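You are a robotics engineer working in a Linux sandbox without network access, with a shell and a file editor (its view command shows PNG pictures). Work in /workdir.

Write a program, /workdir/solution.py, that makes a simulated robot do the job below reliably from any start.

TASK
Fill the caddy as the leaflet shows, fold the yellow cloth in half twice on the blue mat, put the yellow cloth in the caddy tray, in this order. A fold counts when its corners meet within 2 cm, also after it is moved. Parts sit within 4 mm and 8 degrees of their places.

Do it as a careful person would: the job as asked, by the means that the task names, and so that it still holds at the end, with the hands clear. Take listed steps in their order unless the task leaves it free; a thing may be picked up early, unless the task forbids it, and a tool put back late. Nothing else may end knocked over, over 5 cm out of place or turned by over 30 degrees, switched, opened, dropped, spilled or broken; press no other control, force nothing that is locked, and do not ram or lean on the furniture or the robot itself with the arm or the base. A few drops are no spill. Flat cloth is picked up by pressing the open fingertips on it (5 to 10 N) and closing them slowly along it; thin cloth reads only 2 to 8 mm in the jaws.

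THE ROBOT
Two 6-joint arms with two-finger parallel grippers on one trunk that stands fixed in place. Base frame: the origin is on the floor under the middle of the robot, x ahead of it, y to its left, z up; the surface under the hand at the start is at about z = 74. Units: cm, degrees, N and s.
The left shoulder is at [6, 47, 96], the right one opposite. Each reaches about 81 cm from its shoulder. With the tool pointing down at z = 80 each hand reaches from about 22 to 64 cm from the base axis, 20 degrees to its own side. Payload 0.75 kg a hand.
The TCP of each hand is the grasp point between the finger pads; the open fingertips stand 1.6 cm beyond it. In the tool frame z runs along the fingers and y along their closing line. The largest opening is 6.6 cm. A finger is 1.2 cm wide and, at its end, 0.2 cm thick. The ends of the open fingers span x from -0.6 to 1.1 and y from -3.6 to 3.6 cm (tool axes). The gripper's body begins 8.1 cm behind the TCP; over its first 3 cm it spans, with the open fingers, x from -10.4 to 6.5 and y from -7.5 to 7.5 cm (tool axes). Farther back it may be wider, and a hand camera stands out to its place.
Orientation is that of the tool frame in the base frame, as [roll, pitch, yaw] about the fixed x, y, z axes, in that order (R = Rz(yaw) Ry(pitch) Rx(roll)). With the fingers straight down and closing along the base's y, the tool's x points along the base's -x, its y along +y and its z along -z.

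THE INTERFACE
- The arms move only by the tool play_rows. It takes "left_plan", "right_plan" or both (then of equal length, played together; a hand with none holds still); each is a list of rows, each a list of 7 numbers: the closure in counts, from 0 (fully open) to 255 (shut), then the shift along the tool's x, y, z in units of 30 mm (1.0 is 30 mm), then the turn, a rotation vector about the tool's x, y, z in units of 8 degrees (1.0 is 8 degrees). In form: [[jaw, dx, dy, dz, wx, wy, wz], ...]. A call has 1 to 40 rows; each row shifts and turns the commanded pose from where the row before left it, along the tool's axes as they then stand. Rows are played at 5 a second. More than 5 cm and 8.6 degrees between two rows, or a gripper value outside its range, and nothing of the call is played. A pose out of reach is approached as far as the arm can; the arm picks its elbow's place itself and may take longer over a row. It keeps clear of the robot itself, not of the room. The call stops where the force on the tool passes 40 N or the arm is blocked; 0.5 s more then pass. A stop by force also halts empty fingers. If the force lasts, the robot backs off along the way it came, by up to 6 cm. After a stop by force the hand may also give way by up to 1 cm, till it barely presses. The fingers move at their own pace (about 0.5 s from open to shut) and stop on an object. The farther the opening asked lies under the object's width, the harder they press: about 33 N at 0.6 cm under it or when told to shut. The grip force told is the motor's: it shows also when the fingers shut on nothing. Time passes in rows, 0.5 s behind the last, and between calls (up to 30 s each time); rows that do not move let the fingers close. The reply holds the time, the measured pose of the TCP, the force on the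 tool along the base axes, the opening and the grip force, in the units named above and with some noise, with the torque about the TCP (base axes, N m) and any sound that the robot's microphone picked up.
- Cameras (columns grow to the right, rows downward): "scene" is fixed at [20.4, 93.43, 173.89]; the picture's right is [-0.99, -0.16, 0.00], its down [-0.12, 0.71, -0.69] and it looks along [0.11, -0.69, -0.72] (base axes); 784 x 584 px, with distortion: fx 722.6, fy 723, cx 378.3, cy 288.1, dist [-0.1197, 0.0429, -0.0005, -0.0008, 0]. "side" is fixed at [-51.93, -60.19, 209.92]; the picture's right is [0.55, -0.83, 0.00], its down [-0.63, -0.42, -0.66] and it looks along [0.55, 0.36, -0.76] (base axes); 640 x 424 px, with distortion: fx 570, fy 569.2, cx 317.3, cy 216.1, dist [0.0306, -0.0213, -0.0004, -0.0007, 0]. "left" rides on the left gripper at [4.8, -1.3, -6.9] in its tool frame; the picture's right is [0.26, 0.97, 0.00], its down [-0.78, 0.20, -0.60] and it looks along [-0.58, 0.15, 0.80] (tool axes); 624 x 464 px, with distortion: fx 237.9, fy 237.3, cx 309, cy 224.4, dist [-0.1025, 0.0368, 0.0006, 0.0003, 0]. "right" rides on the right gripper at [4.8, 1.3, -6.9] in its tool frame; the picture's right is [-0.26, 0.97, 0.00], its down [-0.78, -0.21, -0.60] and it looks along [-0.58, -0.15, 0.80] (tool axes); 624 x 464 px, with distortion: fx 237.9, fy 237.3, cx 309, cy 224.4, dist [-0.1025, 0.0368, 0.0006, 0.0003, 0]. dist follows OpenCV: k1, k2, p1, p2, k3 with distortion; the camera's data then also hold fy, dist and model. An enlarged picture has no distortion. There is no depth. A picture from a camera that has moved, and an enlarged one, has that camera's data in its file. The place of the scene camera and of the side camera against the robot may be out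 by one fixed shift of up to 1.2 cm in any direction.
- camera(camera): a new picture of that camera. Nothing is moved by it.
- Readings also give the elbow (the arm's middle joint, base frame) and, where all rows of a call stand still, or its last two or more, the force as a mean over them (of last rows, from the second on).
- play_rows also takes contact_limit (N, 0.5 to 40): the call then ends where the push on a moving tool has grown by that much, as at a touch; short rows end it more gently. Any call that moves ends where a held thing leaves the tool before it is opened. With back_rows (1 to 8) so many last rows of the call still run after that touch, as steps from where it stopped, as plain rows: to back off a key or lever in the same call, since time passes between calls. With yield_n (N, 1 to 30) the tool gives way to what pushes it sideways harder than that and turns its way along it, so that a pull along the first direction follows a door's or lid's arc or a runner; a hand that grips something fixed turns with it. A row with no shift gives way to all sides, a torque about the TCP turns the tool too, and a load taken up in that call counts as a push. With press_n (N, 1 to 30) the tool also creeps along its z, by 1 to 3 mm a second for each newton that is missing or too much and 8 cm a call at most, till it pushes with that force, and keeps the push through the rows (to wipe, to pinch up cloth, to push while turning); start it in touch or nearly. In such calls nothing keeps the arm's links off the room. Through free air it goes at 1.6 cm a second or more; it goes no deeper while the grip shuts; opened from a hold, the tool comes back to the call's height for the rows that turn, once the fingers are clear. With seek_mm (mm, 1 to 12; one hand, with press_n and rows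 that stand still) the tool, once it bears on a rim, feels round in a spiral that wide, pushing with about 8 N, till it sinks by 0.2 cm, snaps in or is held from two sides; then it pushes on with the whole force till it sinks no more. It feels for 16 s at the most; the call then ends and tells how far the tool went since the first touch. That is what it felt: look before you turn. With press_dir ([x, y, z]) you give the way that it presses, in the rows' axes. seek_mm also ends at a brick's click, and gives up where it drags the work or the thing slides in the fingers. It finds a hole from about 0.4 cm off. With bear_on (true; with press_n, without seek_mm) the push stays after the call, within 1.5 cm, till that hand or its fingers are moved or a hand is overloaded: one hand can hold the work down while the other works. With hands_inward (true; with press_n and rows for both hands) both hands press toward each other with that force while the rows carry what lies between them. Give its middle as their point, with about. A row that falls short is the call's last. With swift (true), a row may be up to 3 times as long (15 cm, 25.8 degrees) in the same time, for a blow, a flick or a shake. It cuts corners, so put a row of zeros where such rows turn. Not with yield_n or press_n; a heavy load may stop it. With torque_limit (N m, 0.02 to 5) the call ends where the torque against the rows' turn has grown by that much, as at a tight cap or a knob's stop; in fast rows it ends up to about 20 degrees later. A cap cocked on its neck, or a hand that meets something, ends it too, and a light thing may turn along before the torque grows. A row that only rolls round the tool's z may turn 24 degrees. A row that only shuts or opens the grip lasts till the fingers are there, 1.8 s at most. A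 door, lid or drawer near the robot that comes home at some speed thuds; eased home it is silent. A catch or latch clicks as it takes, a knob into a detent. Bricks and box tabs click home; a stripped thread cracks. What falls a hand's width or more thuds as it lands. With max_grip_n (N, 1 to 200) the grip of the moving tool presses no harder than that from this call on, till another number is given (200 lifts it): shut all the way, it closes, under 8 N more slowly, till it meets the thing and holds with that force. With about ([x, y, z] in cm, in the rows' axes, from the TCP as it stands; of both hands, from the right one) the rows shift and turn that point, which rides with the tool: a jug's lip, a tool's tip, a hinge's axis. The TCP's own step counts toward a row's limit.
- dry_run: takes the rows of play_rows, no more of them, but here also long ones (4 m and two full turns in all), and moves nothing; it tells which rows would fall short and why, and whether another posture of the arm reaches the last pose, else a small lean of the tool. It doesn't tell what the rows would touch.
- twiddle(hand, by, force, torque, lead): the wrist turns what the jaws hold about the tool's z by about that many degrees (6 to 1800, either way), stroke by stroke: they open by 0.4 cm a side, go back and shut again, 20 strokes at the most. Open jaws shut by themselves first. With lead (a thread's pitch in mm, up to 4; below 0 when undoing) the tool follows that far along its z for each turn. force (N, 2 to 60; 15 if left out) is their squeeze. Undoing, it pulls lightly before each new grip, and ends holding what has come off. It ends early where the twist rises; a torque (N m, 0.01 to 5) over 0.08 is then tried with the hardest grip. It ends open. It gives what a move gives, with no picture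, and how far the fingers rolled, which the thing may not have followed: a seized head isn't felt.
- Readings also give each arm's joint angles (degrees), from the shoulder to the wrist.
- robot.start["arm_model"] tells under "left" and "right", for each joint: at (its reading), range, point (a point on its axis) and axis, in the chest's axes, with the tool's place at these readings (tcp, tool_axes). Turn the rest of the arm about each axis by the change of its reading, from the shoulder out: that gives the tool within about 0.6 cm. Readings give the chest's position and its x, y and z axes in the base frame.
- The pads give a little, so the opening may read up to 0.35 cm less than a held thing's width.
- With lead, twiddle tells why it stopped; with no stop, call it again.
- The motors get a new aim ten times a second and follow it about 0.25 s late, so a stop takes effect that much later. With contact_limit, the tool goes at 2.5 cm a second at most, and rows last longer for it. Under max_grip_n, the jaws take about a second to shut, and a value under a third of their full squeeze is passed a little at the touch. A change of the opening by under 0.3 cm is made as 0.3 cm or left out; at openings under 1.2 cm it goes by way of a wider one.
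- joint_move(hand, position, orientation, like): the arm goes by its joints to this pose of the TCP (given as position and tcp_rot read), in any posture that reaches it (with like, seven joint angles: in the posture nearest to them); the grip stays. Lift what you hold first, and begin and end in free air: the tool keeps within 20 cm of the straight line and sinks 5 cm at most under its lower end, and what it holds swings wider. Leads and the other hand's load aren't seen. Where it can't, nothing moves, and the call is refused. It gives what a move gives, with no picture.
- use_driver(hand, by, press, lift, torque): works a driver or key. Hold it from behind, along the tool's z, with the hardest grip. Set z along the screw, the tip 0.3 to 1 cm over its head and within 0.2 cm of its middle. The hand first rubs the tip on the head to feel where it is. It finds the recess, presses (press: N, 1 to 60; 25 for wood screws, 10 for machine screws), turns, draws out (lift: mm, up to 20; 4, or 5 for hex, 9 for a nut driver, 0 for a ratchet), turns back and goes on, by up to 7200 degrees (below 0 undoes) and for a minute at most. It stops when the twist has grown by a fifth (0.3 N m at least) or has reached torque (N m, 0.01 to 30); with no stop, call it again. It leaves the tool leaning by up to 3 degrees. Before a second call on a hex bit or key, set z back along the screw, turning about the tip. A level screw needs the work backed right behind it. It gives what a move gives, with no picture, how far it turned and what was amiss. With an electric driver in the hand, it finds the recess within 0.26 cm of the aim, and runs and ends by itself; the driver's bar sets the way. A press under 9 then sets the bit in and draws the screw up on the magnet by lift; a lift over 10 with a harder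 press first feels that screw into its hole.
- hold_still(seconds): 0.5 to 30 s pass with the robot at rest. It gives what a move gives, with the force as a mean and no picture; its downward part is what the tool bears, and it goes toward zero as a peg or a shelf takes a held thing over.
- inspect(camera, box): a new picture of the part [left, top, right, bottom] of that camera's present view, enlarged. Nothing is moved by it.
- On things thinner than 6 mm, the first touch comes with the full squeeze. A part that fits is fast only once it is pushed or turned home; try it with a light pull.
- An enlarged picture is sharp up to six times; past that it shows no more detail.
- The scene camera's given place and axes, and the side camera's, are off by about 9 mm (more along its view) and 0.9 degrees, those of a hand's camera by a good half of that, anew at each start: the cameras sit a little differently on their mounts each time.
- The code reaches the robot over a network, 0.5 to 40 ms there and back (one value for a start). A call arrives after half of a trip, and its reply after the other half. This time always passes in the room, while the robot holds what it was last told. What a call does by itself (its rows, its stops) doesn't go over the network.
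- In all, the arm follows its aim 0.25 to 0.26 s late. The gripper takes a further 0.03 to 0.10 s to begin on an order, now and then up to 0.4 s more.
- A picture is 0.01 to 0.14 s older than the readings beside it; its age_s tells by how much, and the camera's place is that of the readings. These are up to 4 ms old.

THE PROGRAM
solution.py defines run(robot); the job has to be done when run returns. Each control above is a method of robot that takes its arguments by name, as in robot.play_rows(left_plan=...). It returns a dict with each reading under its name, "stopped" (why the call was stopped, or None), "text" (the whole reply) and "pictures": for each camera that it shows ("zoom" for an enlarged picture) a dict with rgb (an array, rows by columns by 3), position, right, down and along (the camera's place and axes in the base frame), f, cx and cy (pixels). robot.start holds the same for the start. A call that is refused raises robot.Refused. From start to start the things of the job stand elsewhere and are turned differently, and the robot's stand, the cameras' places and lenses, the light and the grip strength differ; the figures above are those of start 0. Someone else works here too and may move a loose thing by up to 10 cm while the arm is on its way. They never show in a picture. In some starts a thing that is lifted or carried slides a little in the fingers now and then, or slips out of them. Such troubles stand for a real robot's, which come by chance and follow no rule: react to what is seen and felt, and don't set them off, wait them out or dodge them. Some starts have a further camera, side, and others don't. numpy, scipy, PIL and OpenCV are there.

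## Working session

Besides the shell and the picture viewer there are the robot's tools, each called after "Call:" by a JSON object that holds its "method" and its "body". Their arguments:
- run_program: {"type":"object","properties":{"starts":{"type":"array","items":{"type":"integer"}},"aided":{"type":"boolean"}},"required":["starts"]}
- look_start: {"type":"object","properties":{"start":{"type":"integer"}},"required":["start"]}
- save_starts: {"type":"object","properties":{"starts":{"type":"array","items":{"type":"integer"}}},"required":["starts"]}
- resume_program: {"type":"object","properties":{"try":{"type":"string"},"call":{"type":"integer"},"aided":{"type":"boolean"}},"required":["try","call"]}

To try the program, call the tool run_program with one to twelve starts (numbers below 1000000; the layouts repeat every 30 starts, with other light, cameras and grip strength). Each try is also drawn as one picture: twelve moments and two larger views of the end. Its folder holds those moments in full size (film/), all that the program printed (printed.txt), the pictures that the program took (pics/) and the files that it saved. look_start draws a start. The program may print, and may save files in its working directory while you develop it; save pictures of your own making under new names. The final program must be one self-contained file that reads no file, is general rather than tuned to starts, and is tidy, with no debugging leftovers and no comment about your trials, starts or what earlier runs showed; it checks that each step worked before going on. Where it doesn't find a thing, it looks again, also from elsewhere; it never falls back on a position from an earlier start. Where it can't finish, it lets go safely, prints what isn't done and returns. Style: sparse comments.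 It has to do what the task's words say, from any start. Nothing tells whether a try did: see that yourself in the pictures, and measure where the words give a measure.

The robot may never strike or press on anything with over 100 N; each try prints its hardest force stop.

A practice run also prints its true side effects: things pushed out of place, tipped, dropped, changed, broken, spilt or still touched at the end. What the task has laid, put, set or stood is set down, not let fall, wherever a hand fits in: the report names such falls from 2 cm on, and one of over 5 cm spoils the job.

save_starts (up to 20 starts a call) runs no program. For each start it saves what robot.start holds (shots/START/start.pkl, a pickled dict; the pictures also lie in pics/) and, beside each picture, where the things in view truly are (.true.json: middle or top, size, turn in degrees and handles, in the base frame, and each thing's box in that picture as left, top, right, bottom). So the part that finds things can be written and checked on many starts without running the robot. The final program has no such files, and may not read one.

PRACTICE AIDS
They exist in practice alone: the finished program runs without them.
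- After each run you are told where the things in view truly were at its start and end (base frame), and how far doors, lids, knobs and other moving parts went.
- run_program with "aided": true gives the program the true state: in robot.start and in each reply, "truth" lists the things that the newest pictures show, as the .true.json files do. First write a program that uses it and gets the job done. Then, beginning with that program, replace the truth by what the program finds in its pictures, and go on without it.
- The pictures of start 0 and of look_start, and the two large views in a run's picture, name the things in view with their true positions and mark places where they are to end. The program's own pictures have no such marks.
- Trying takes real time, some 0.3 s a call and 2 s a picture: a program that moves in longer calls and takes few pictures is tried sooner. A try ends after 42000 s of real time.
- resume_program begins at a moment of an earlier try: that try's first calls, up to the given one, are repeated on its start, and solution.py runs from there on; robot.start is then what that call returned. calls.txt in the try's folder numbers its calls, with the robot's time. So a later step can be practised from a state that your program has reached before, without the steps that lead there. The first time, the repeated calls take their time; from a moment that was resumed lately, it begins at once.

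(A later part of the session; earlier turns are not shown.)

```bash
cd /workdir && ls && wc -l src/*.py && cat src/p1_core.py src/p2_view.py
```

```text
__pycache__
dev
pics
runs
shots
solution.py
src
start0
view
   327 src/p1_core.py
   115 src/p2_view.py
   271 src/p3_survey.py
   121 src/p4_items.py
   126 src/p4b_table.py
   237 src/p5_caddy.py
   280 src/p6_cloth.py
   655 src/p7_fold.py
    24 src/p9_run.py
  2156 total
"""Fill the caddy, fold the yellow cloth twice on the mat and lay it in the caddy's tray.

Lengths are in cm and angles in degrees. A tool pose is [x, y, z, lean_x, lean_y, spin]:
the fingers point down, are spun about the vertical and then lean toward (lean_x, lean_y).
"""
from collections import namedtuple
from contextlib import suppress
from itertools import product

import cv2
import numpy as np
from scipy import ndimage
from scipy.spatial import KDTree
from scipy.spatial.transform import Rotation

TABLE = 74.0
MAT_TOP = TABLE + 0.15
MAT_SIZE = np.array([40.0, 37.0])
MAT_COLOUR = np.float32([74, 104, 135])
CADDY_SIZE = np.array([24.0, 26.8])
WALL_TOP = TABLE + 2.2
RIM = TABLE + 3.0
FLOOR = TABLE + 0.4
TRAY_SIZE = np.array([23.0, 19.8])
WELL_ROW, TRAY_ROW = 10.4, -3.0
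STAND_FRONT, STAND_TOP = 17.5, 83.0

# In the leaflet's order. Each is a round body with a cap; well is its place along the caddy's row.
Item = namedtuple("Item", "name colour label width shoulder cap cap_width height well")
ITEMS = (
    Item("air duster", "red", "red", 4.4, 9.6, "red", 1.4, 11.8, -8.6),
    Item("putty pot", "green", "green", 3.8, 5.6, "green", 3.8, 5.6, -3.2),
    Item("screen spray", "teal", "teal", 3.2, 7.8, "white", 1.7, 10.6, 1.6),
    Item("swab tube", "white", "dark", 2.7, 8.1, "white", 2.7, 8.1, 5.9),
    Item("keyboard brush", "orange", "orange", 2.2, 5.4, "brown", 1.8, 7.7, 9.7),
)


class Trouble(Exception):
    """A step did not work."""


# ---------------------------------------------------------------- geometry

def first(pair):
    return pair[0]


def norm(v):
    return np.linalg.norm(v, axis=-1)


def unit(v):
    return np.asarray(v) / np.maximum(norm(v), 1e-9)[..., None]


def heading(angle):
    return np.stack([np.cos(np.radians(angle)), np.sin(np.radians(angle))], -1)


def bearing(v):
    return np.degrees(np.arctan2(v[..., 1], v[..., 0]))


def left_of(v):
    return np.stack([-v[..., 1], v[..., 0]], -1)


def wrap(angle, period=360):
    return (angle + period / 2) % period - period / 2


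def at_height(xy, z):
    xy = np.asarray(xy, float)[..., :2]
    return np.concatenate([xy, np.broadcast_to(np.asarray(z)[..., None], xy[..., :1].shape)], -1)


def placed(place, points):
    """Points of a thing that stands at place = [x, y, yaw], in the base frame."""
    points = np.array(points, float)
    ex = heading(place[2])
    points[..., :2] = place[:2] + points[..., :1] * ex + points[..., 1:2] * left_of(ex)
    return points


def rot(vector):
    return Rotation.from_rotvec(np.radians(vector)).as_matrix()


def frame(position, axes):
    out = np.zeros(np.shape(axes)[:-2] + (4, 4))
    out[..., :3, :3], out[..., :3, 3], out[..., 3, 3] = axes, position, 1
    return out


def pose(xy, z, spin, lean=(0, 0)):
    return np.array([xy[0], xy[1], z, lean[0], lean[1], spin], float)


def shifted(tool, xy=(0, 0), z=0):
    return tool + [xy[0], xy[1], z, 0, 0, 0]


def raised(tool, z):
    return shifted(tool, z=max(z - tool[2], 0))


def pose_frame(tool):
    return frame(tool[:3], rot([tool[4], -tool[3], 0]) @ rot([0, 0, tool[5]]) @ np.diag([-1, 1, -1]))


def frame_pose(matrix):
    along = matrix[:3, 2]
    lean = unit(along[:2]) * np.degrees(np.arctan2(norm(along[:2]), -along[2]))
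    spin = bearing(-rot([-lean[1], lean[0], 0]) @ matrix[:3, 0])
    return np.r_[matrix[:3, 3], lean, spin]


def robust_fit(misfit, start, mean, spread, noise, rounds=6):
    """Gauss-Newton with a Gaussian prior and Cauchy weights. Gives the fit and its covariance."""
    x = np.array(start, float)
    prior = 1 / np.asarray(spread, float) ** 2
    for _ in range(rounds):
        r = misfit(x)
        slope = np.stack([(misfit(x + 1e-3 * e) - r) / 1e-3 for e in np.eye(len(x))], 1)
        step = np.zeros(len(x))
        for _ in range(4):
            left = r + slope @ step
            scale = 2 * max(noise, np.median(np.abs(left)))
            weight = 1 / (1 + (left / scale) ** 2) / noise ** 2
            normal = slope.T @ (weight[:, None] * slope) + np.diag(prior)
            step = -np.linalg.solve(normal, slope.T @ (weight * r) + prior * (x - mean))
        x += step
        if np.abs(slope @ step).max() < 0.1 * noise:
            break
    return x, np.linalg.inv(normal)


# ---------------------------------------------------------------- arms

class Arm:
    """One arm. Its poses are true ones: the readings corrected by the fitted errors."""

    UPPER, CRANK, FORE, HAND = 30.585, 11.227, 30.0, 19.98
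    OPEN = 6.6
    FRICTION = np.array([0.15, 1.0, 0.4, 0.2, 0.25, 0.15])
    LIMITS = np.array([[-172, -100, 4, -172, -102, -172], [172, 69.8, 175, 172, 124, 172]])
    # joint zeros, shift and tilt of the base, shift and turn of the camera
    ERROR_SPREAD = np.array([1, 1, 1, 3, 3, 3, .5, .5, .15, .3, .3, .6, .6, .6, .4, .4, .4])

    def __init__(self, robot, name):
        self.robot, self.name = robot, name
        self.side = 1 if name == "left" else -1
        self.shoulder = np.array([6.0, 47.0 * self.side, 96.0])
        self.error = np.zeros(len(self.ERROR_SPREAD))
        self.balance = np.ones(3, np.float32)
        self.lead = np.zeros(6)
        self.note(robot.start)
        self.opening = self.OPEN if self.grip < 5 else 0.0

    def note(self, reply):
        def read(key):
            return np.array(reply[f"{self.name}_{key}"], float)
        self.joints = np.delete(read("joint angles"), 2)
        self.joints[[0, 3, 5]] *= -self.side
        self.reading = frame(read("position"),
                             Rotation.from_euler("xyz", read("tcp_rot"), degrees=True).as_matrix())
        self.gap, self.grip, self.force = read("finger_gap"), read("grasp_force"), read("force")

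    def chain(self, joints):
        waist, upper, elbow, twist, pitch, roll = np.moveaxis(np.radians(joints), -1, 0)
        bent, fore = upper + np.radians(self.CRANK), upper + elbow
        out = self.UPPER * np.sin(bent) + self.FORE * np.sin(fore)
        up = self.UPPER * np.cos(bent) + self.FORE * np.cos(fore)
        axes = (Rotation.from_euler("ZY", np.stack([waist, fore], -1))
                * Rotation.from_euler("ZYZ", np.stack([twist, pitch, roll], -1))).as_matrix()
        wrist = self.shoulder + np.stack([out * np.cos(waist), out * np.sin(waist), up], -1)
        return frame(wrist + self.HAND * axes[..., 2], axes)

    def base(self, error):
        tilt = rot([error[9], error[10], 0])
        return frame(self.shoulder + error[6:9] - tilt @ self.shoulder, tilt)

    def corrected(self, joints, reading, error):
        return (self.base(error) @ self.chain(joints + error[:6])
                @ np.linalg.inv(self.chain(joints)) @ reading)

    def camera(self, joints, reading, error):
        return self.corrected(joints, reading, error) @ frame(error[11:14], rot(error[14:]))

    @property
    def tool(self):
        return self.corrected(self.joints, self.reading, self.error)

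    @property
    def pose(self):
        return self.unwound(frame_pose(self.tool))

    def outward(self, point):
        return unit(np.asarray(point)[..., :2] - self.shoulder[:2])

    def unwound(self, tool):
        ahead = bearing(self.outward(tool))
        return np.r_[tool[:5], ahead + wrap(tool[5] - ahead)]

    def route(self, stops):
        """The present pose and the stops, with each wide spin going the way round that the wrist allows."""
        poses = np.array([self.pose, *map(self.unwound, stops)])
        poses[:, 5] = np.unwrap(poses[:, 5], discont=320, period=360)
        return poses

    def stretch(self, tool):
        """How far the wrist is from the shoulder in this pose."""
        target = np.linalg.inv(self.base(self.error)) @ pose_frame(tool)
        return norm(target[:3, 3] - self.HAND * target[:3, 2] - self.shoulder)

    def joints_for(self, tool):
        target = np.linalg.inv(self.base(self.error)) @ pose_frame(tool)
        wrist = target[:3, 3] - self.HAND * target[:3, 2] - self.shoulder
        a, b, c = self.UPPER, self.FORE, min(norm(wrist), self.UPPER + self.FORE - 0.2)
        waist = bearing(wrist)
        upper = np.degrees(np.arctan2(norm(wrist[:2]), wrist[2])
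                           - np.arccos((a * a + c * c - b * b) / (2 * a * c))) - self.CRANK
        elbow = np.degrees(np.arccos((c * c - a * a - b * b) / (2 * a * b))) + self.CRANK
        hand = rot([0, -upper - elbow, 0]) @ rot([0, 0, -waist]) @ target[:3, :3]
        twist = bearing(hand[:, 2])
        hand = rot([0, 0, -twist]) @ hand
        pitch, roll = np.degrees(np.arctan2([hand[0, 2], hand[1, 0]], [hand[2, 2], hand[1, 1]]))
        return np.array([waist, upper, elbow, twist, pitch, roll]) - self.error[:6]

    def reaches(self, tool, stretch=59.0):
        joints = self.joints_for(tool)
        return (22 < self.stretch(tool) < stretch and joints[1] < 68.5 and 12 < joints[4] < 120
                and abs(joints[3]) < 140 and abs(joints[5]) < 165)

    def turning(self, start, end, count):
        """Poses on which each joint turns evenly, so that the wrist never passes through straight."""
        joints = np.linspace(self.joints_for(start), self.joints_for(end), count + 1)[1:] + self.error[:6]
        return [raised(frame_pose(matrix), min(start[2], end[2])) for matrix in self.base(self.error) @ self.chain(joints)]

    def leg(self, start, end, count):
        line = list(np.linspace(start, end, count + 1)[1:])
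        return line if min(self.joints_for(tool)[4] for tool in line) > 10 else self.turning(start, end, count)

    def aims(self, path):
        """Joint aims for a path, each running ahead by what the joint's friction holds back."""
        joints = np.unwrap([self.joints_for(tool) for tool in [self.pose, *path]], period=360, axis=0)
        aims = [joints[0] + self.lead]
        for before, after in zip(joints, joints[1:]):
            self.lead = np.clip(self.lead + 3 * (after - before), -self.FRICTION, self.FRICTION)
            aims.append(after + self.lead)
        return np.clip(aims, *self.LIMITS)

    def row(self, step=(0, 0, 0, 0, 0, 0)):
        return [float(np.clip(255 * (1 - self.opening / self.OPEN), 0, 255)), *map(float, step)]

    def play(self, rows, **options):
        reply = self.robot.play_rows(**{f"{self.name}_plan": rows}, **options)
        self.note(reply)
        return reply

    def move(self, *stops, step=4.0, **options):
        poses, path = self.route(stops), []
        for start, end in zip(poses, poses[1:]):
            path += self.leg(start, end, row_count(end - start, step))
        return follow({self: path}, **options)

    def swing(self, tool, wait=1):
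        count = int(np.abs(self.joints_for(tool) - self.joints_for(self.pose)).max() / 8) + 1
        return follow({self: self.turning(self.pose, tool, count)}, wait=wait)

    def untangle(self):
        """Go back to the first posture if the elbow is straight or the wrist has flipped over."""
        if self.joints[2] < 15 or self.joints[4] < 0 or abs(self.joints[3]) > 150:
            self.play([self.row([*self.tool[2, :3], 0, 0, 0])] * 4)
            home = [list(self.robot.start[f"{self.name}_{key}"]) for key in ("position", "tcp_rot", "joint angles")]
            self.note(self.robot.joint_move(hand=self.name, position=home[0], orientation=home[1], like=home[2]))

    def settle(self, tool, within=0.12, tries=8, point=(0, 0, 0), height=None):
        """Correct until the given point of the tool is where this pose would have it."""
        for _ in range(tries):
            off = ((self.tool - pose_frame(tool)) @ [*point, 1])[:3]
            if norm(off[:2]) < within and abs(off[2]) < (height or 2 * within):
                return True
            self.move(tool, wait=1)
        return False

    def press(self, rows, force, **options):
        down = [float(part) for part in -self.tool[2, :3]]
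        return self.play(rows, press_n=force, press_dir=down, **options)

    def jaws(self, opening, rows=1, wait=2, **options):
        plan = []
        for self.opening in np.linspace(self.opening, opening, rows + 1)[1:]:
            plan.append(self.row())
        return self.play(plan + [self.row()] * wait, **options)


def row_count(ways, step):
    return np.maximum(norm(ways[..., :3]) / step, norm(ways[..., 3:]) / 7).astype(int) + 1


def steps_between(frames):
    local = np.linalg.inv(frames[:-1]) @ frames[1:]
    turns = Rotation.from_matrix(local[:, :3, :3]).as_rotvec(degrees=True)
    return np.c_[local[:, :3, 3] / 3, turns / 8]


def follow(paths, wait=0, **options):
    """Move one or both arms along paths of equal length. Gives why it stopped, or None."""
    aims = {arm: arm.aims(path) for arm, path in paths.items()}
    steps = np.array([steps_between(arm.chain(aim)) for arm, aim in aims.items()])
    turns = np.abs(np.diff(list(aims.values()), axis=1)).max(-1)
    parts = np.max([norm(steps[..., :3]) / 1.6, norm(steps[..., 3:]), turns / 25], (0, 1)).astype(int) + 1
    plans = {}
    for arm, aim in aims.items():
        fine = [aim[:1]] + [np.linspace(a, b, n + 1)[1:] for a, b, n in zip(aim, aim[1:], parts)]
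        rows = [arm.row(step) for step in steps_between(arm.chain(np.concatenate(fine)))]
        plans[f"{arm.name}_plan"] = rows + [arm.row()] * wait
    for row in range(0, parts.sum() + wait, 40):
        reply = arm.robot.play_rows(**{k: rows[row:row + 40] for k, rows in plans.items()}, **options)
        for arm in paths:
            arm.note(reply)
        if reply["stopped"]:
            return reply["stopped"]
    return None


# ---------------------------------------------------------------- pictures

def sample(image, pixels):
    flat = np.asarray(pixels, np.float32).reshape(-1, 2)
    padded = np.resize(flat, (len(flat) // 1024 + 1, 1024, 2))
    values = cv2.remap(np.asarray(image, np.float32), padded, None, cv2.INTER_LINEAR)
    values = values.reshape((-1,) + image.shape[2:])[:len(flat)]
    return values.reshape(np.shape(pixels)[:-1] + image.shape[2:])


def disc(radius):
    y, x = np.mgrid[-int(radius):int(radius) + 1, -int(radius):int(radius) + 1]
    return (np.hypot(x, y) <= radius).astype(np.uint8)


def grid(centre, half, cell):
    ticks = np.arange(-round(half / cell), round(half / cell) + 1) * cell
    return np.stack(np.meshgrid(centre[0] + ticks, centre[1] + ticks), -1)


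class View:
    """A picture from a hand's camera."""

    def __init__(self, arm, picture):
        self.arm, self.joints = arm, arm.joints
        axes = Rotation.from_matrix(np.transpose([picture[k] for k in ("right", "down", "along")]))
        self.reading = frame(picture["position"], axes.as_matrix())
        self.focal = np.array([picture["f"], picture.get("fy", picture["f"])])
        self.centre = np.array([picture["cx"], picture["cy"]])
        self.dist = np.array(picture.get("dist", np.zeros(5)), float)
        self.raw = cv2.GaussianBlur(np.asarray(picture["rgb"], np.float32), (0, 0), 0.7)
        self.size = np.array(self.raw.shape[1::-1])
        self.masks = {}

    @property
    def rgb(self):
        return self.raw * self.arm.balance

    @property
    def frame(self):
        return self.arm.camera(self.joints, self.reading, self.arm.error)

    def project(self, points, camera=None):
        camera = self.frame if camera is None else camera
        local = (points - camera[:3, 3]) @ camera[:3, :3]
        x, y = np.moveaxis(np.clip(local[..., :2] / np.maximum(local[..., 2:], 0.01), -4, 4), -1, 0)
        k1, k2, p1, p2 = self.dist[:4]
        r = x * x + y * y
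        gain = 1 + k1 * r + k2 * r * r + 2 * (p1 * y + p2 * x)
        return np.stack([x * gain + p2 * r, y * gain + p1 * r], -1) * self.focal + self.centre

    def rays(self, pixels):
        """Undistorted directions in the camera's axes, with z = 1."""
        seen = (np.asarray(pixels, float) - self.centre) / self.focal
        rays = at_height(seen, 1.0)
        for _ in range(12):
            rays[..., :2] += 0.8 * (seen - (self.project(rays, np.eye(4)) - self.centre) / self.focal)
        return rays

    def on_level(self, pixels, z):
        camera = self.frame
        rays = self.rays(pixels) @ camera[:3, :3].T
        return (camera[:3, 3] + rays * (z - camera[2, 3]) / rays[..., 2:])[..., :2]

    def shows(self, pixels, margin=2):
        return ((pixels >= margin) & (pixels <= self.size - 1 - margin)).all(-1)

    def mask(self, colour):
        if self.masks.get(colour, (None,))[0] is not self.arm.balance:
            self.masks[colour] = self.arm.balance, self.classify(colour)
        return self.masks[colour][1]

    def classify(self, colour):
        r, g, b = np.moveaxis(np.log(self.rgb + 8), -1, 0)
        red, blue, light = r - g, b - g, self.rgb.max(-1)
        grey = (np.abs(red - 0.08) < 0.25) & (np.abs(blue + 0.03) < 0.27)
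        return {
            "blue": lambda: (blue - red > 0.4) & (red < -0.15) & (blue > 0.12),
            "wood": lambda: (red + 0.45 * blue > 0.08) & (red < 0.6) & (blue < -0.1),
            "straw": lambda: (red + 0.42 * blue < 0.06) & (np.abs(red - 0.25) < 0.25) & (blue < -0.24),
            "yellow": lambda: self.mask("straw") & ((light > 150) | (blue < -0.6)),
            "red": lambda: (red > 0.6) & (blue > -0.35),
            "green": lambda: (red < -0.12) & (blue < -0.3),
            "teal": lambda: (red < -0.35) & (np.abs(blue) < 0.25),
            "orange": lambda: (red > 0.42) & (blue < -0.48),
            "brown": lambda: (np.abs(red - 0.17) < 0.07) & (np.abs(blue + 0.16) < 0.09) & (light < 95),
            "white": lambda: grey & (light > 150),
            "dark": lambda: grey & (light < 125),
        }[colour]()

    def tint(self, colour):
        return self.rgb @ np.float32({
            "red": (1, -0.5, -0.5), "green": (-0.6, 1.3, -0.7), "teal": (-1, 0.5, 0.5),
            "white": (0.2, 0.2, 0.2), "orange": (0.8, 0, -0.8)}[colour])


def look(arm):
    return View(arm, arm.robot.camera(camera=arm.name)["pictures"][arm.name])


def magnify(view, point, radius):
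    """An enlarged picture of what lies within the radius of the point."""
    half = radius * view.focal[0] / norm(point - view.frame[:3, 3])
    centre = np.clip(view.project(point), half, view.size - half)
    box = [int(edge) for edge in (*(centre - half), *(centre + half))]
    return View(view.arm, view.arm.robot.inspect(camera=view.arm.name, box=box)["pictures"]["zoom"])


def facing(point, distance, spin, lean=(0, 0)):
    """The pose from which the hand's camera sees the point clear of the fingers."""
    tool = pose(point, point[2], spin, lean)
    tool[:3] -= pose_frame(tool)[:3, :3] @ [4.8 - 0.2 * distance, 0, distance - 6.9]
    return tool
```

```bash
cd /workdir && cat src/p4b_table.py src/p5_caddy.py src/p9_run.py
```

```text
# ---------------------------------------------------------------- room for the hands

def block(*spans):
    ticks = [np.linspace(low, high, int((high - low) / 1.7) + 2) for low, high in spans]
    return np.stack(np.meshgrid(*ticks), -1).reshape(-1, 3)


HAND_BODY = np.concatenate([block((-1.9, 2.4), (-7.5, 7.5), (-9.8, -7)), block((3, 6.7), (-2.4, 2.4), (-9.3, -7)),
                            block((-3.6, 2.5), (-3, 3), (-22, -10)), block((-10.6, -4), (-2.4, 2.4), (-14, -9.7))])


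def hand_points(opening):
    fingers = [(x * min(0.6 + 0.42 * d, 2.8), side * (opening / 2 + y * np.clip(0.55 * d - 0.2, 0.2, 2.5)), 1.6 - d)
               for d in np.arange(0, 8.5, 0.9) for x in (-1, 0, 1) for y in (0, 1) for side in (-1, 1)]
    return np.concatenate([fingers, HAND_BODY])


def backed(tool, distance):
    return np.r_[tool[:3] - distance * pose_frame(tool)[:3, 2], tool[3:]]


def rolled(point, yaw, tilt):
    """The pose with the fingertips on the point and the wrist tilted back."""
    return backed(frame_pose(frame(point, rot([0, 0, yaw]) @ rot([0, -tilt, 0]) @ np.diag([-1, 1, -1]))), TIP)


def local(place, points):
    return placed(np.array([0, 0, -place[2]]), np.asarray(points)[..., :2] - place[:2])


def outside(place, size, points):
    """How far the points lie outside a rectangle; negative inside it."""
    return (np.abs(local(place, points)) - size / 2).max(-1)


class Table:
    """Where things stand, and how much room they leave a hand."""

    def __init__(self, survey):
        self.left, self.right = survey.arms
        self.mat, self.caddy, self.caddy_home, self.places = survey.mat, survey.caddy, survey.caddy, {}
        for item in ITEMS:
            spots = self.ground(self.caddy, 42)
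            sure, place = find_standing(survey.views, item, spots[spots[:, 2] == TABLE])
            if sure > 0.35:
                self.places[item] = place

    def well(self, item):
        return Place(placed(self.caddy, [item.well, WELL_ROW, FLOOR]), UP)

    def move_caddy(self, caddy):
        seated = [item for item, place in self.places.items() if norm(place.foot - self.well(item).foot) < 0.1]
        self.caddy = caddy
        self.places.update({item: self.well(item) for item in seated})

    def overview(self, arm, point, distance=30):
        """Look at the point from three sides, and measure the caddy's place anew."""
        park(self.left if arm is self.right else self.right)
        arm.opening, ahead, views = arm.OPEN, arm.outward(point), []
        for side in (1, 0, -1):
            stances = [raised(facing(at_height(point, TABLE + 3), distance, bearing(ahead) + 35 * side,
                                     tilt * ahead - 8 * side * left_of(ahead)), CLEAR) for tilt in range(10, 51, 5)]
            travel(arm, next((s for s in stances if arm.reaches(s, 57)), within_reach(arm, stances[4])))
            views.append(look(arm))
        old = self.caddy  # dev
        rough = seek_caddy(views, self.caddy)
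        fits = [fit for view in views if (fit := track_caddy(view, rough)) is not None]
        if fits:
            self.move_caddy(np.median(fits, 0))
        mark('overview', None, fits=len(fits), moved=self.caddy - old)  # dev
        return views

    def shift_caddy(self, way):
        """The right hand takes the caddy by a wall and slides it this way."""
        arm, caddy = self.right, self.caddy
        options = [rolled(placed(caddy, [u, v, TABLE + 0.9]), caddy[2] + yaw, tilt) for tilt in (0, 20, -20)
                   for u, v, yaw in ((8, -13.1, 180), (11.7, -9, 90), (5, -13.1, 180), (11.7, -5, 90), (2, -13.1, 180))]
        tool = max(options, key=lambda t: arm.reaches(t) * min(
            1, *(self.room(arm, shifted(t, share * way, 2 * share), hand_points(2.8)) for share in (0, 1))))
        park(self.left)
        arm.opening = 2.8
        travel(arm, shifted(tool, z=3))
        arm.settle(tool, 0.3, 3, height=0.25)
        arm.jaws(0, rows=3)
        mark('wall', arm, gap=arm.gap, way=way, tool=tool)  # dev
        arm.move(shifted(arm.pose, way), step=0.4, wait=1)
        arm.jaws(2.0)
        arm.move(shifted(arm.pose, z=6), step=2)
        self.overview(arm, caddy[:2] + way)

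    def return_caddy(self):
        for _ in range(3):
            way = self.caddy_home[:2] - self.caddy[:2]
            if norm(way) < 3.6:
                return
            self.shift_caddy(way - unit(way))
        raise Trouble("the caddy is not back in its place")

    def ground(self, near, span):
        """Spots on the table and in the tray."""
        spots = grid(near, span, 0.4).reshape(-1, 2)
        within = outside(self.caddy, CADDY_SIZE, spots) < 0
        free = ~within | (local(self.caddy, spots)[:, 1] < WELL_ROW - 3)
        return at_height(spots, np.where(within, FLOOR, TABLE))[free & (spots[:, 0] > STAND_FRONT) | ~free.any()]

    def room(self, arm, tool, hand, item=None):
        """Least distance from these points of the hand, and from the forearm, to all but the item."""
        matrix = pose_frame(tool)
        wrist = backed(tool, arm.HAND)[:3]
        forearm = wrist + np.outer(range(0, 25, 3), unit(arm.shoulder - wrist)) - [0, 0, 4]
        points = np.concatenate([hand @ matrix[:3, :3].T + matrix[:3, 3], forearm])
        xy, z = points[:, :2], points[:, 2]
        back, off = local(self.caddy, xy)[:, 1], outside(self.caddy, CADDY_SIZE, xy)
        top = np.where(norm(points - tool[:3]) > 6, z - TABLE, np.inf)
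        stand = np.maximum(xy[:, 0] - STAND_FRONT - 1, z - STAND_TOP - 2)
        leaflet = np.maximum(19 + 0.5 * (z - TABLE) - back, z - 101)
        walls = np.maximum(np.abs(off + 0.25) - 0.25, z - WALL_TOP)
        wells = np.max([off, WELL_ROW - 3 - back, z - RIM], 0) + 0.7
        items = []
        for other, (foot, axis) in self.places.items():
            aside, along = norm(np.cross(points - foot, axis)), (points - foot) @ axis
            items += [np.max([aside - width / 2, along - height, -along], 0) for width, height
                      in ((other.width, other.shoulder), (other.cap_width, other.height)) if other is not item]
        return np.min([top, stand, leaflet, walls, wells, *items])


# ---------------------------------------------------------------- filling the caddy

def gripping(point, yaw, tilt):
    """The pose that has the point between its fingertips, with a level closing line."""
    return shifted(pose(point, point[2], yaw, tilt * heading(yaw)), -0.4 * np.sin(np.radians(tilt)) * heading(yaw))


def grips(arm, item, place, tilt):
    """The poses that hold the item at this place with the fingers tilted so far from its axis."""
    point = place.foot + max(4.6, item.shoulder - 1.8) * place.axis
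    if place.axis[2]:
        turns = sorted(range(-140, 141, 10), key=abs) if abs(tilt) < 70 else ()
        return [gripping(point, bearing(arm.outward(point)) + turn, tilt) for turn in turns]
    side = 1 if tilt > 0 else -1
    cos, sin = heading(tilt - 90 * side)
    if cos < 0.69:
        return []
    tool = gripping(point, bearing(side * place.axis), tilt - 90 * side)
    return [arm.unwound(backed(tool, max(TIP - (item.width / 2 - 0.25 - 0.6 * abs(sin)) / cos, 0)))]


def footed(tool, foot, point):
    """The pose, moved so that the held item's foot is at the point."""
    return np.r_[point - pose_frame(tool)[:3, :3] @ foot, tool[3:]]


Grasp = namedtuple("Grasp", "room arm tilt take")


class Filling:
    def __init__(self, table):
        self.table, self.left, self.right, self.places = table, table.left, table.right, table.places

    def in_well(self, views, item):
        """An empty well looks black."""
        foot = self.table.well(item).foot
        light = np.median([sample(view.rgb.max(-1), view.project(at_height(grid(foot, 0.6, 0.3), RIM))) for view in views])
        return light > 45 and find_standing(views, item, at_height(grid(foot, 0.8, 0.4).reshape(-1, 2), FLOOR))[0] > 0.45

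    def identify(self, views, item, near):
        well, spots = self.table.well(item), self.table.ground(near, 22)
        if norm(near - well.foot[:2]) < 15 and self.in_well(views, item):
            mark('identify', None, item=item.name, kind='W', place=np.r_[well], true=where(item))  # dev
            return well
        options = [(sure * sharpness(views, item, place) / (5 + place.axis[2]), place)
                   for sure, place in (find_standing(views, item, spots), find_lying(views, item, spots)) if sure > 0.3]
        place = max(options, key=first)[1] if options else None
        mark('identify', None, item=item.name, kind='?' if place is None else 'S' if place.axis[2] else 'L', place=np.r_[place] if place else np.zeros(6), true=where(item))  # dev
        return place

    def locate(self, item):
        """Look for the item where it was last, then all round the caddy."""
        last = [self.places[item].foot[:2]] if item in self.places else []
        for near in last + list(placed(self.table.caddy, [(0, -14), (20, -10), (0, 10), (-22, -8)])):
            arm = self.right if norm(near - self.right.shoulder[:2]) < norm(near - self.left.shoulder[:2]) + 10 else self.left
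            place = self.identify(self.table.overview(arm, near), item, near)
            if place is not None:
                self.places[item] = place
                return place
        raise Trouble(f"the {item.name} was not found")

    def best_grip(self, arm, item, places, tilt, spare=0.5, wanted=0.9):
        """The room that the best pose for one of these places leaves, with the pose and the place."""
        hand, best = hand_points(min(item.width + spare, arm.OPEN)), (-9, None, None)
        for place in places:
            for rank, tool in enumerate(grips(arm, item, place, tilt)):
                if best[0] < wanted - rank / 120 and arm.stretch(tool) < 59.8:
                    path = [backed(tool, distance) for distance in (0, 3, 6, 10)]
                    if arm.reaches(tool, 59.8) and arm.reaches(path[-1], 59.8):
                        room = min(wanted, *(self.table.room(arm, p, hand, item) for p in path))
                        best = max(best, (room - rank / 120, tool, place), key=first)
        return best

    def plan(self, item, targets, steepest, least):
        source = self.places[item]
        best = Grasp(-0.65, None, 0, None)
        for tilt in sorted(range(0 if source.axis[2] else -steepest, steepest + 1, 4), key=abs):
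            for arm in (self.right, self.left):
                if best.room < 0.9 - abs(tilt) / 200 and grips(arm, item, source, tilt):
                    room = self.best_grip(arm, item, targets, tilt)[0]
                    if room - abs(tilt) / 200 > best.room:
                        spare, take, _ = self.best_grip(arm, item, [source], tilt, 2.0, 1.5)
                        if spare > least:
                            best = max(best, Grasp(min(room, 0.6 * spare) - abs(tilt) / 200, arm, tilt, take), key=first)
        return best if best.arm else None

    def in_tray(self, item, turns=()):
        """Places in the tray where the item can wait for a better grip: upright, or lying so turned from the arm."""
        others = [foot + other.height / 2 * axis for other, (foot, axis) in self.places.items() if other is not item]
        spots = [spot for spot in placed(self.table.caddy, [(3.5, -5, FLOOR), (-3.5, -5, FLOOR), (3.5, 0, FLOOR)])
                 if all(norm(spot - other) > 8 for other in others)]
        axes = at_height(heading(bearing(self.right.outward(self.table.caddy)) + np.array(turns)), 0)
        return ([Place(spot + item.width / 2 * UP - item.height / 2 * axis, axis) for axis in axes for spot in spots]
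                or [Place(spot, UP) for spot in spots])

    def pick(self, item, grasp):
        """Gives the item's place in the tool's axes."""
        arm, tool, (foot, axis) = grasp.arm, grasp.take, self.places[item]
        park(self.left if arm is self.right else self.right)
        arm.opening = arm.OPEN
        travel(arm, backed(tool, 10))
        view, spots = look(arm), foot + 0.9 * item.shoulder * axis + at_height(grid((0, 0), 0.8, 0.4), 0)
        if sample(view.mask(item.colour) | view.mask(item.cap), view.project(spots)).mean() < 0.1:
            raise Trouble(f"the {item.name} is no longer where it was")
        arm.opening = min(item.width + 2.0, arm.OPEN)
        if arm.move(backed(tool, 7), backed(tool, 1), step=2.5, wait=1):
            raise Trouble(f"the way to the {item.name} is blocked")
        arm.settle(tool, 0.15, 5 if axis[2] else 2, height=0.3)
        inverse = np.linalg.inv(arm.tool)
        arm.jaws(item.width - 0.2, rows=5, wait=1)
        arm.jaws(0)
        self.check_grip(item, arm)
        return Place((inverse @ [*foot, 1])[:3] * [1, 0, 1], inverse[:3, :3] @ axis)

    def check_grip(self, item, arm, stopped=None):
        if stopped or abs(arm.gap - item.width) > 0.6:
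            raise Trouble(f"the {item.name} is not firmly in the hand")

    def carry(self, item, arm, held, tool):
        """Take the item to a pose by the lowest way that has room, going round the others if need be."""
        axes = [np.cross((0, 1, 0), held.axis), (0, 1, 0), held.axis]
        rims = [held.foot + at_height(item.width / 2 * heading(np.arange(0, 360, 45)), z) @ axes for z in (0, 3)]
        hand, start, tool = np.concatenate([hand_points(item.width), *rims]), arm.pose, arm.unwound(tool)
        detours = [(0, 0), *(size * heading(way) for size in (5, 9) for way in (0, 30, -30, 60, -60, 90, -90))]
        for lift, detour in product(range(4, 20, 2), detours):
            top = max(start[2] + lift, tool[2])
            stops = raised(start, top), raised(shifted(start, detour), top), raised(tool, top)
            path = arm.leg(*stops[:2], 5)[1:] + arm.leg(*stops[1:], 23)
            if all(self.table.room(arm, p, hand, item) > 1.3 for p in path) and arm.reaches(stops[1], 60.3):
                break
        mark('carry', None, lift=lift, detour=detour)  # dev
        stopped = arm.move(*stops, tool, step=2.5, wait=1)
        self.places[item] = Place(at_height(arm.pose, TABLE), UP)
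        self.check_grip(item, arm, stopped)

    def seat(self, item, grasp, held):
        """Dip the tipped item's low edge into the well, draw it against the wall, right it and push it down."""
        arm = grasp.arm
        _, tool, well = self.best_grip(arm, item, [self.table.well(item)], grasp.tilt)
        mouth = np.r_[well.foot[:2], tool[5]]

        def over(forward, aside, z, tip=9):
            return footed(gripping(well.foot, tool[5], grasp.tilt + tip), held.foot, placed(mouth, [forward, aside, RIM + z]))

        def foot():
            point = arm.tool @ [*held.foot, 1]
            return np.r_[local(mouth, point), point[2] - RIM]

        self.carry(item, arm, held, over(0, 0, 1.8, 5))
        for forward, aside in ((0.35, 0), (0.6, 0.3), (0.6, -0.3)):
            arm.settle(over(forward, aside, 0.9), 0.12, 5, held.foot, 0.3)
            arm.move(over(forward - 0.2, aside, -0.6), step=0.3)
            trace = []  # dev
            for count in range(9):
                trace.append(foot())  # dev
                if foot()[2] < -0.6 or foot()[0] < -0.8:
                    break
                arm.move(over(foot()[0] - 0.22, aside + 0.1 * (-1) ** count, foot()[2] - 0.13), wait=1)
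            self.check_grip(item, arm)
            mark('dipped', arm, trace=np.array(trace), true=where(item))  # dev
            wall = max(foot()[0], -0.5)
            for tip in (9, 8, 6, 4, 2, 2, 2):
                _, y, z = foot()
                if -2.3 < z < -0.4:
                    arm.move(over(wall * (z > -1.5) - 0.1, y, z - 0.5, tip), step=0.25, wait=1)
                    trace.append(foot())  # dev
            mark('seated', None, trace=np.array(trace[count + 1:]))  # dev
            if foot()[2] < -1.3:
                return self.let_go(item, arm, well, 0.5)
        raise Trouble(f"the {item.name} does not go into its well")

    def set_down(self, item, grasp, held, places):
        arm = grasp.arm
        _, tool, place = self.best_grip(arm, item, places, grasp.tilt)
        if tool is None:
            raise Trouble(f"there is no place for the {item.name}")
        self.carry(item, arm, held, footed(tool, held.foot, place.foot + 3.5 * UP))
        arm.move(shifted(arm.pose, z=-2), step=1)
        arm.press([arm.row()] * 8, 2)
        self.let_go(item, arm, place, 1.5)

    def let_go(self, item, arm, place, spare):
        self.places[item] = place
        arm.jaws(item.width + spare, rows=4)
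        arm.move(backed(arm.pose, 10), step=2.5)

    def fetch(self, item):
        """Take the item to its well or, if no grip does for that, to the tray."""
        aims = [([self.table.well(item)], 60), (self.in_tray(item), 68),
                (self.in_tray(item, (150, -150, 120, -120)), 132), (self.in_tray(item, (80, -80, 40, -40)), 132)]
        for least, (targets, steepest) in [*product([0.8], aims[:2]), *product([-0.8], aims)]:
            if grasp := self.plan(item, targets, steepest, least):
                break
        else:
            raise Trouble(f"the {item.name} is out of reach")
        mark('plan', None, item=item.name, hand=grasp.arm.name, tilt=grasp.tilt, room=grasp.room, steepest=steepest)  # dev
        arm, held = grasp.arm, None
        try:
            held = self.pick(item, grasp)
            if steepest == 60:
                self.seat(item, grasp, held)
            else:
                self.set_down(item, grasp, held, targets)
        except Trouble as trouble:
            mark('trouble', None, why=str(trouble), gap=arm.gap)  # dev
            with suppress(Trouble):
                if held and abs(arm.gap - item.width) < 0.6:
                    return self.set_down(item, grasp, held, self.in_tray(item) + self.in_tray(item, range(0, 360, 45)))
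            if held and arm.gap > 0.5:
                arm.press([arm.row()] * 25, 2)
            self.let_go(item, arm, self.places[item], 1.5)

    def draw_caddy(self):
        """Draw the caddy nearer if the farthest well is at the end of the arms' reach."""
        item, well = ITEMS[0], self.table.well(ITEMS[0]).foot
        way = -self.right.outward(well)
        for distance, arm, tilt in product(np.arange(0, 9, 0.5), (self.right, self.left), range(12, 53, 8)):
            if self.best_grip(arm, item, [Place(well + at_height(distance * way, 0), UP)], tilt)[0] > 0:
                return self.table.shift_caddy((distance + 0.5) * way) if distance else None

    def fill(self):
        self.draw_caddy()
        for item in ITEMS:
            for _ in range(12):
                if norm(self.locate(item).foot - self.table.well(item).foot) < 0.1:
                    break
                self.fetch(item)
            else:
                raise Trouble(f"the {item.name} is not in its well")

    def check(self):
        views = self.table.overview(self.right, placed(self.table.caddy, [0, WELL_ROW]))
        for item in ITEMS:
            if not self.in_well(views, item):
                raise Trouble(f"the {item.name} is no longer in its well")


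# ---------------------------------------------------------------- the job

def run(robot):
    arms = Arm(robot, "left"), Arm(robot, "right")
    mishaps = Trouble, robot.Refused, ValueError, IndexError
    undone = ["filling the caddy", "folding the cloth and putting it in the tray"]
    try:
        table = Table(survey_table(robot, *arms))
        filling = Filling(table)
        filling.fill()
        undone.pop(0)
        Folding(table).finish(mishaps)
        undone = ["leaving the caddy filled and in its place"]
        filling.check()
        table.return_caddy()
        print("Done: the caddy is filled and the folded cloth lies in its tray.")
    except mishaps as trouble:
        print(f"Not done: {'; '.join(undone)} ({trouble}).")
    for arm in arms:
        with suppress(*mishaps):
            arm.jaws(arm.OPEN)
            park(arm)
```

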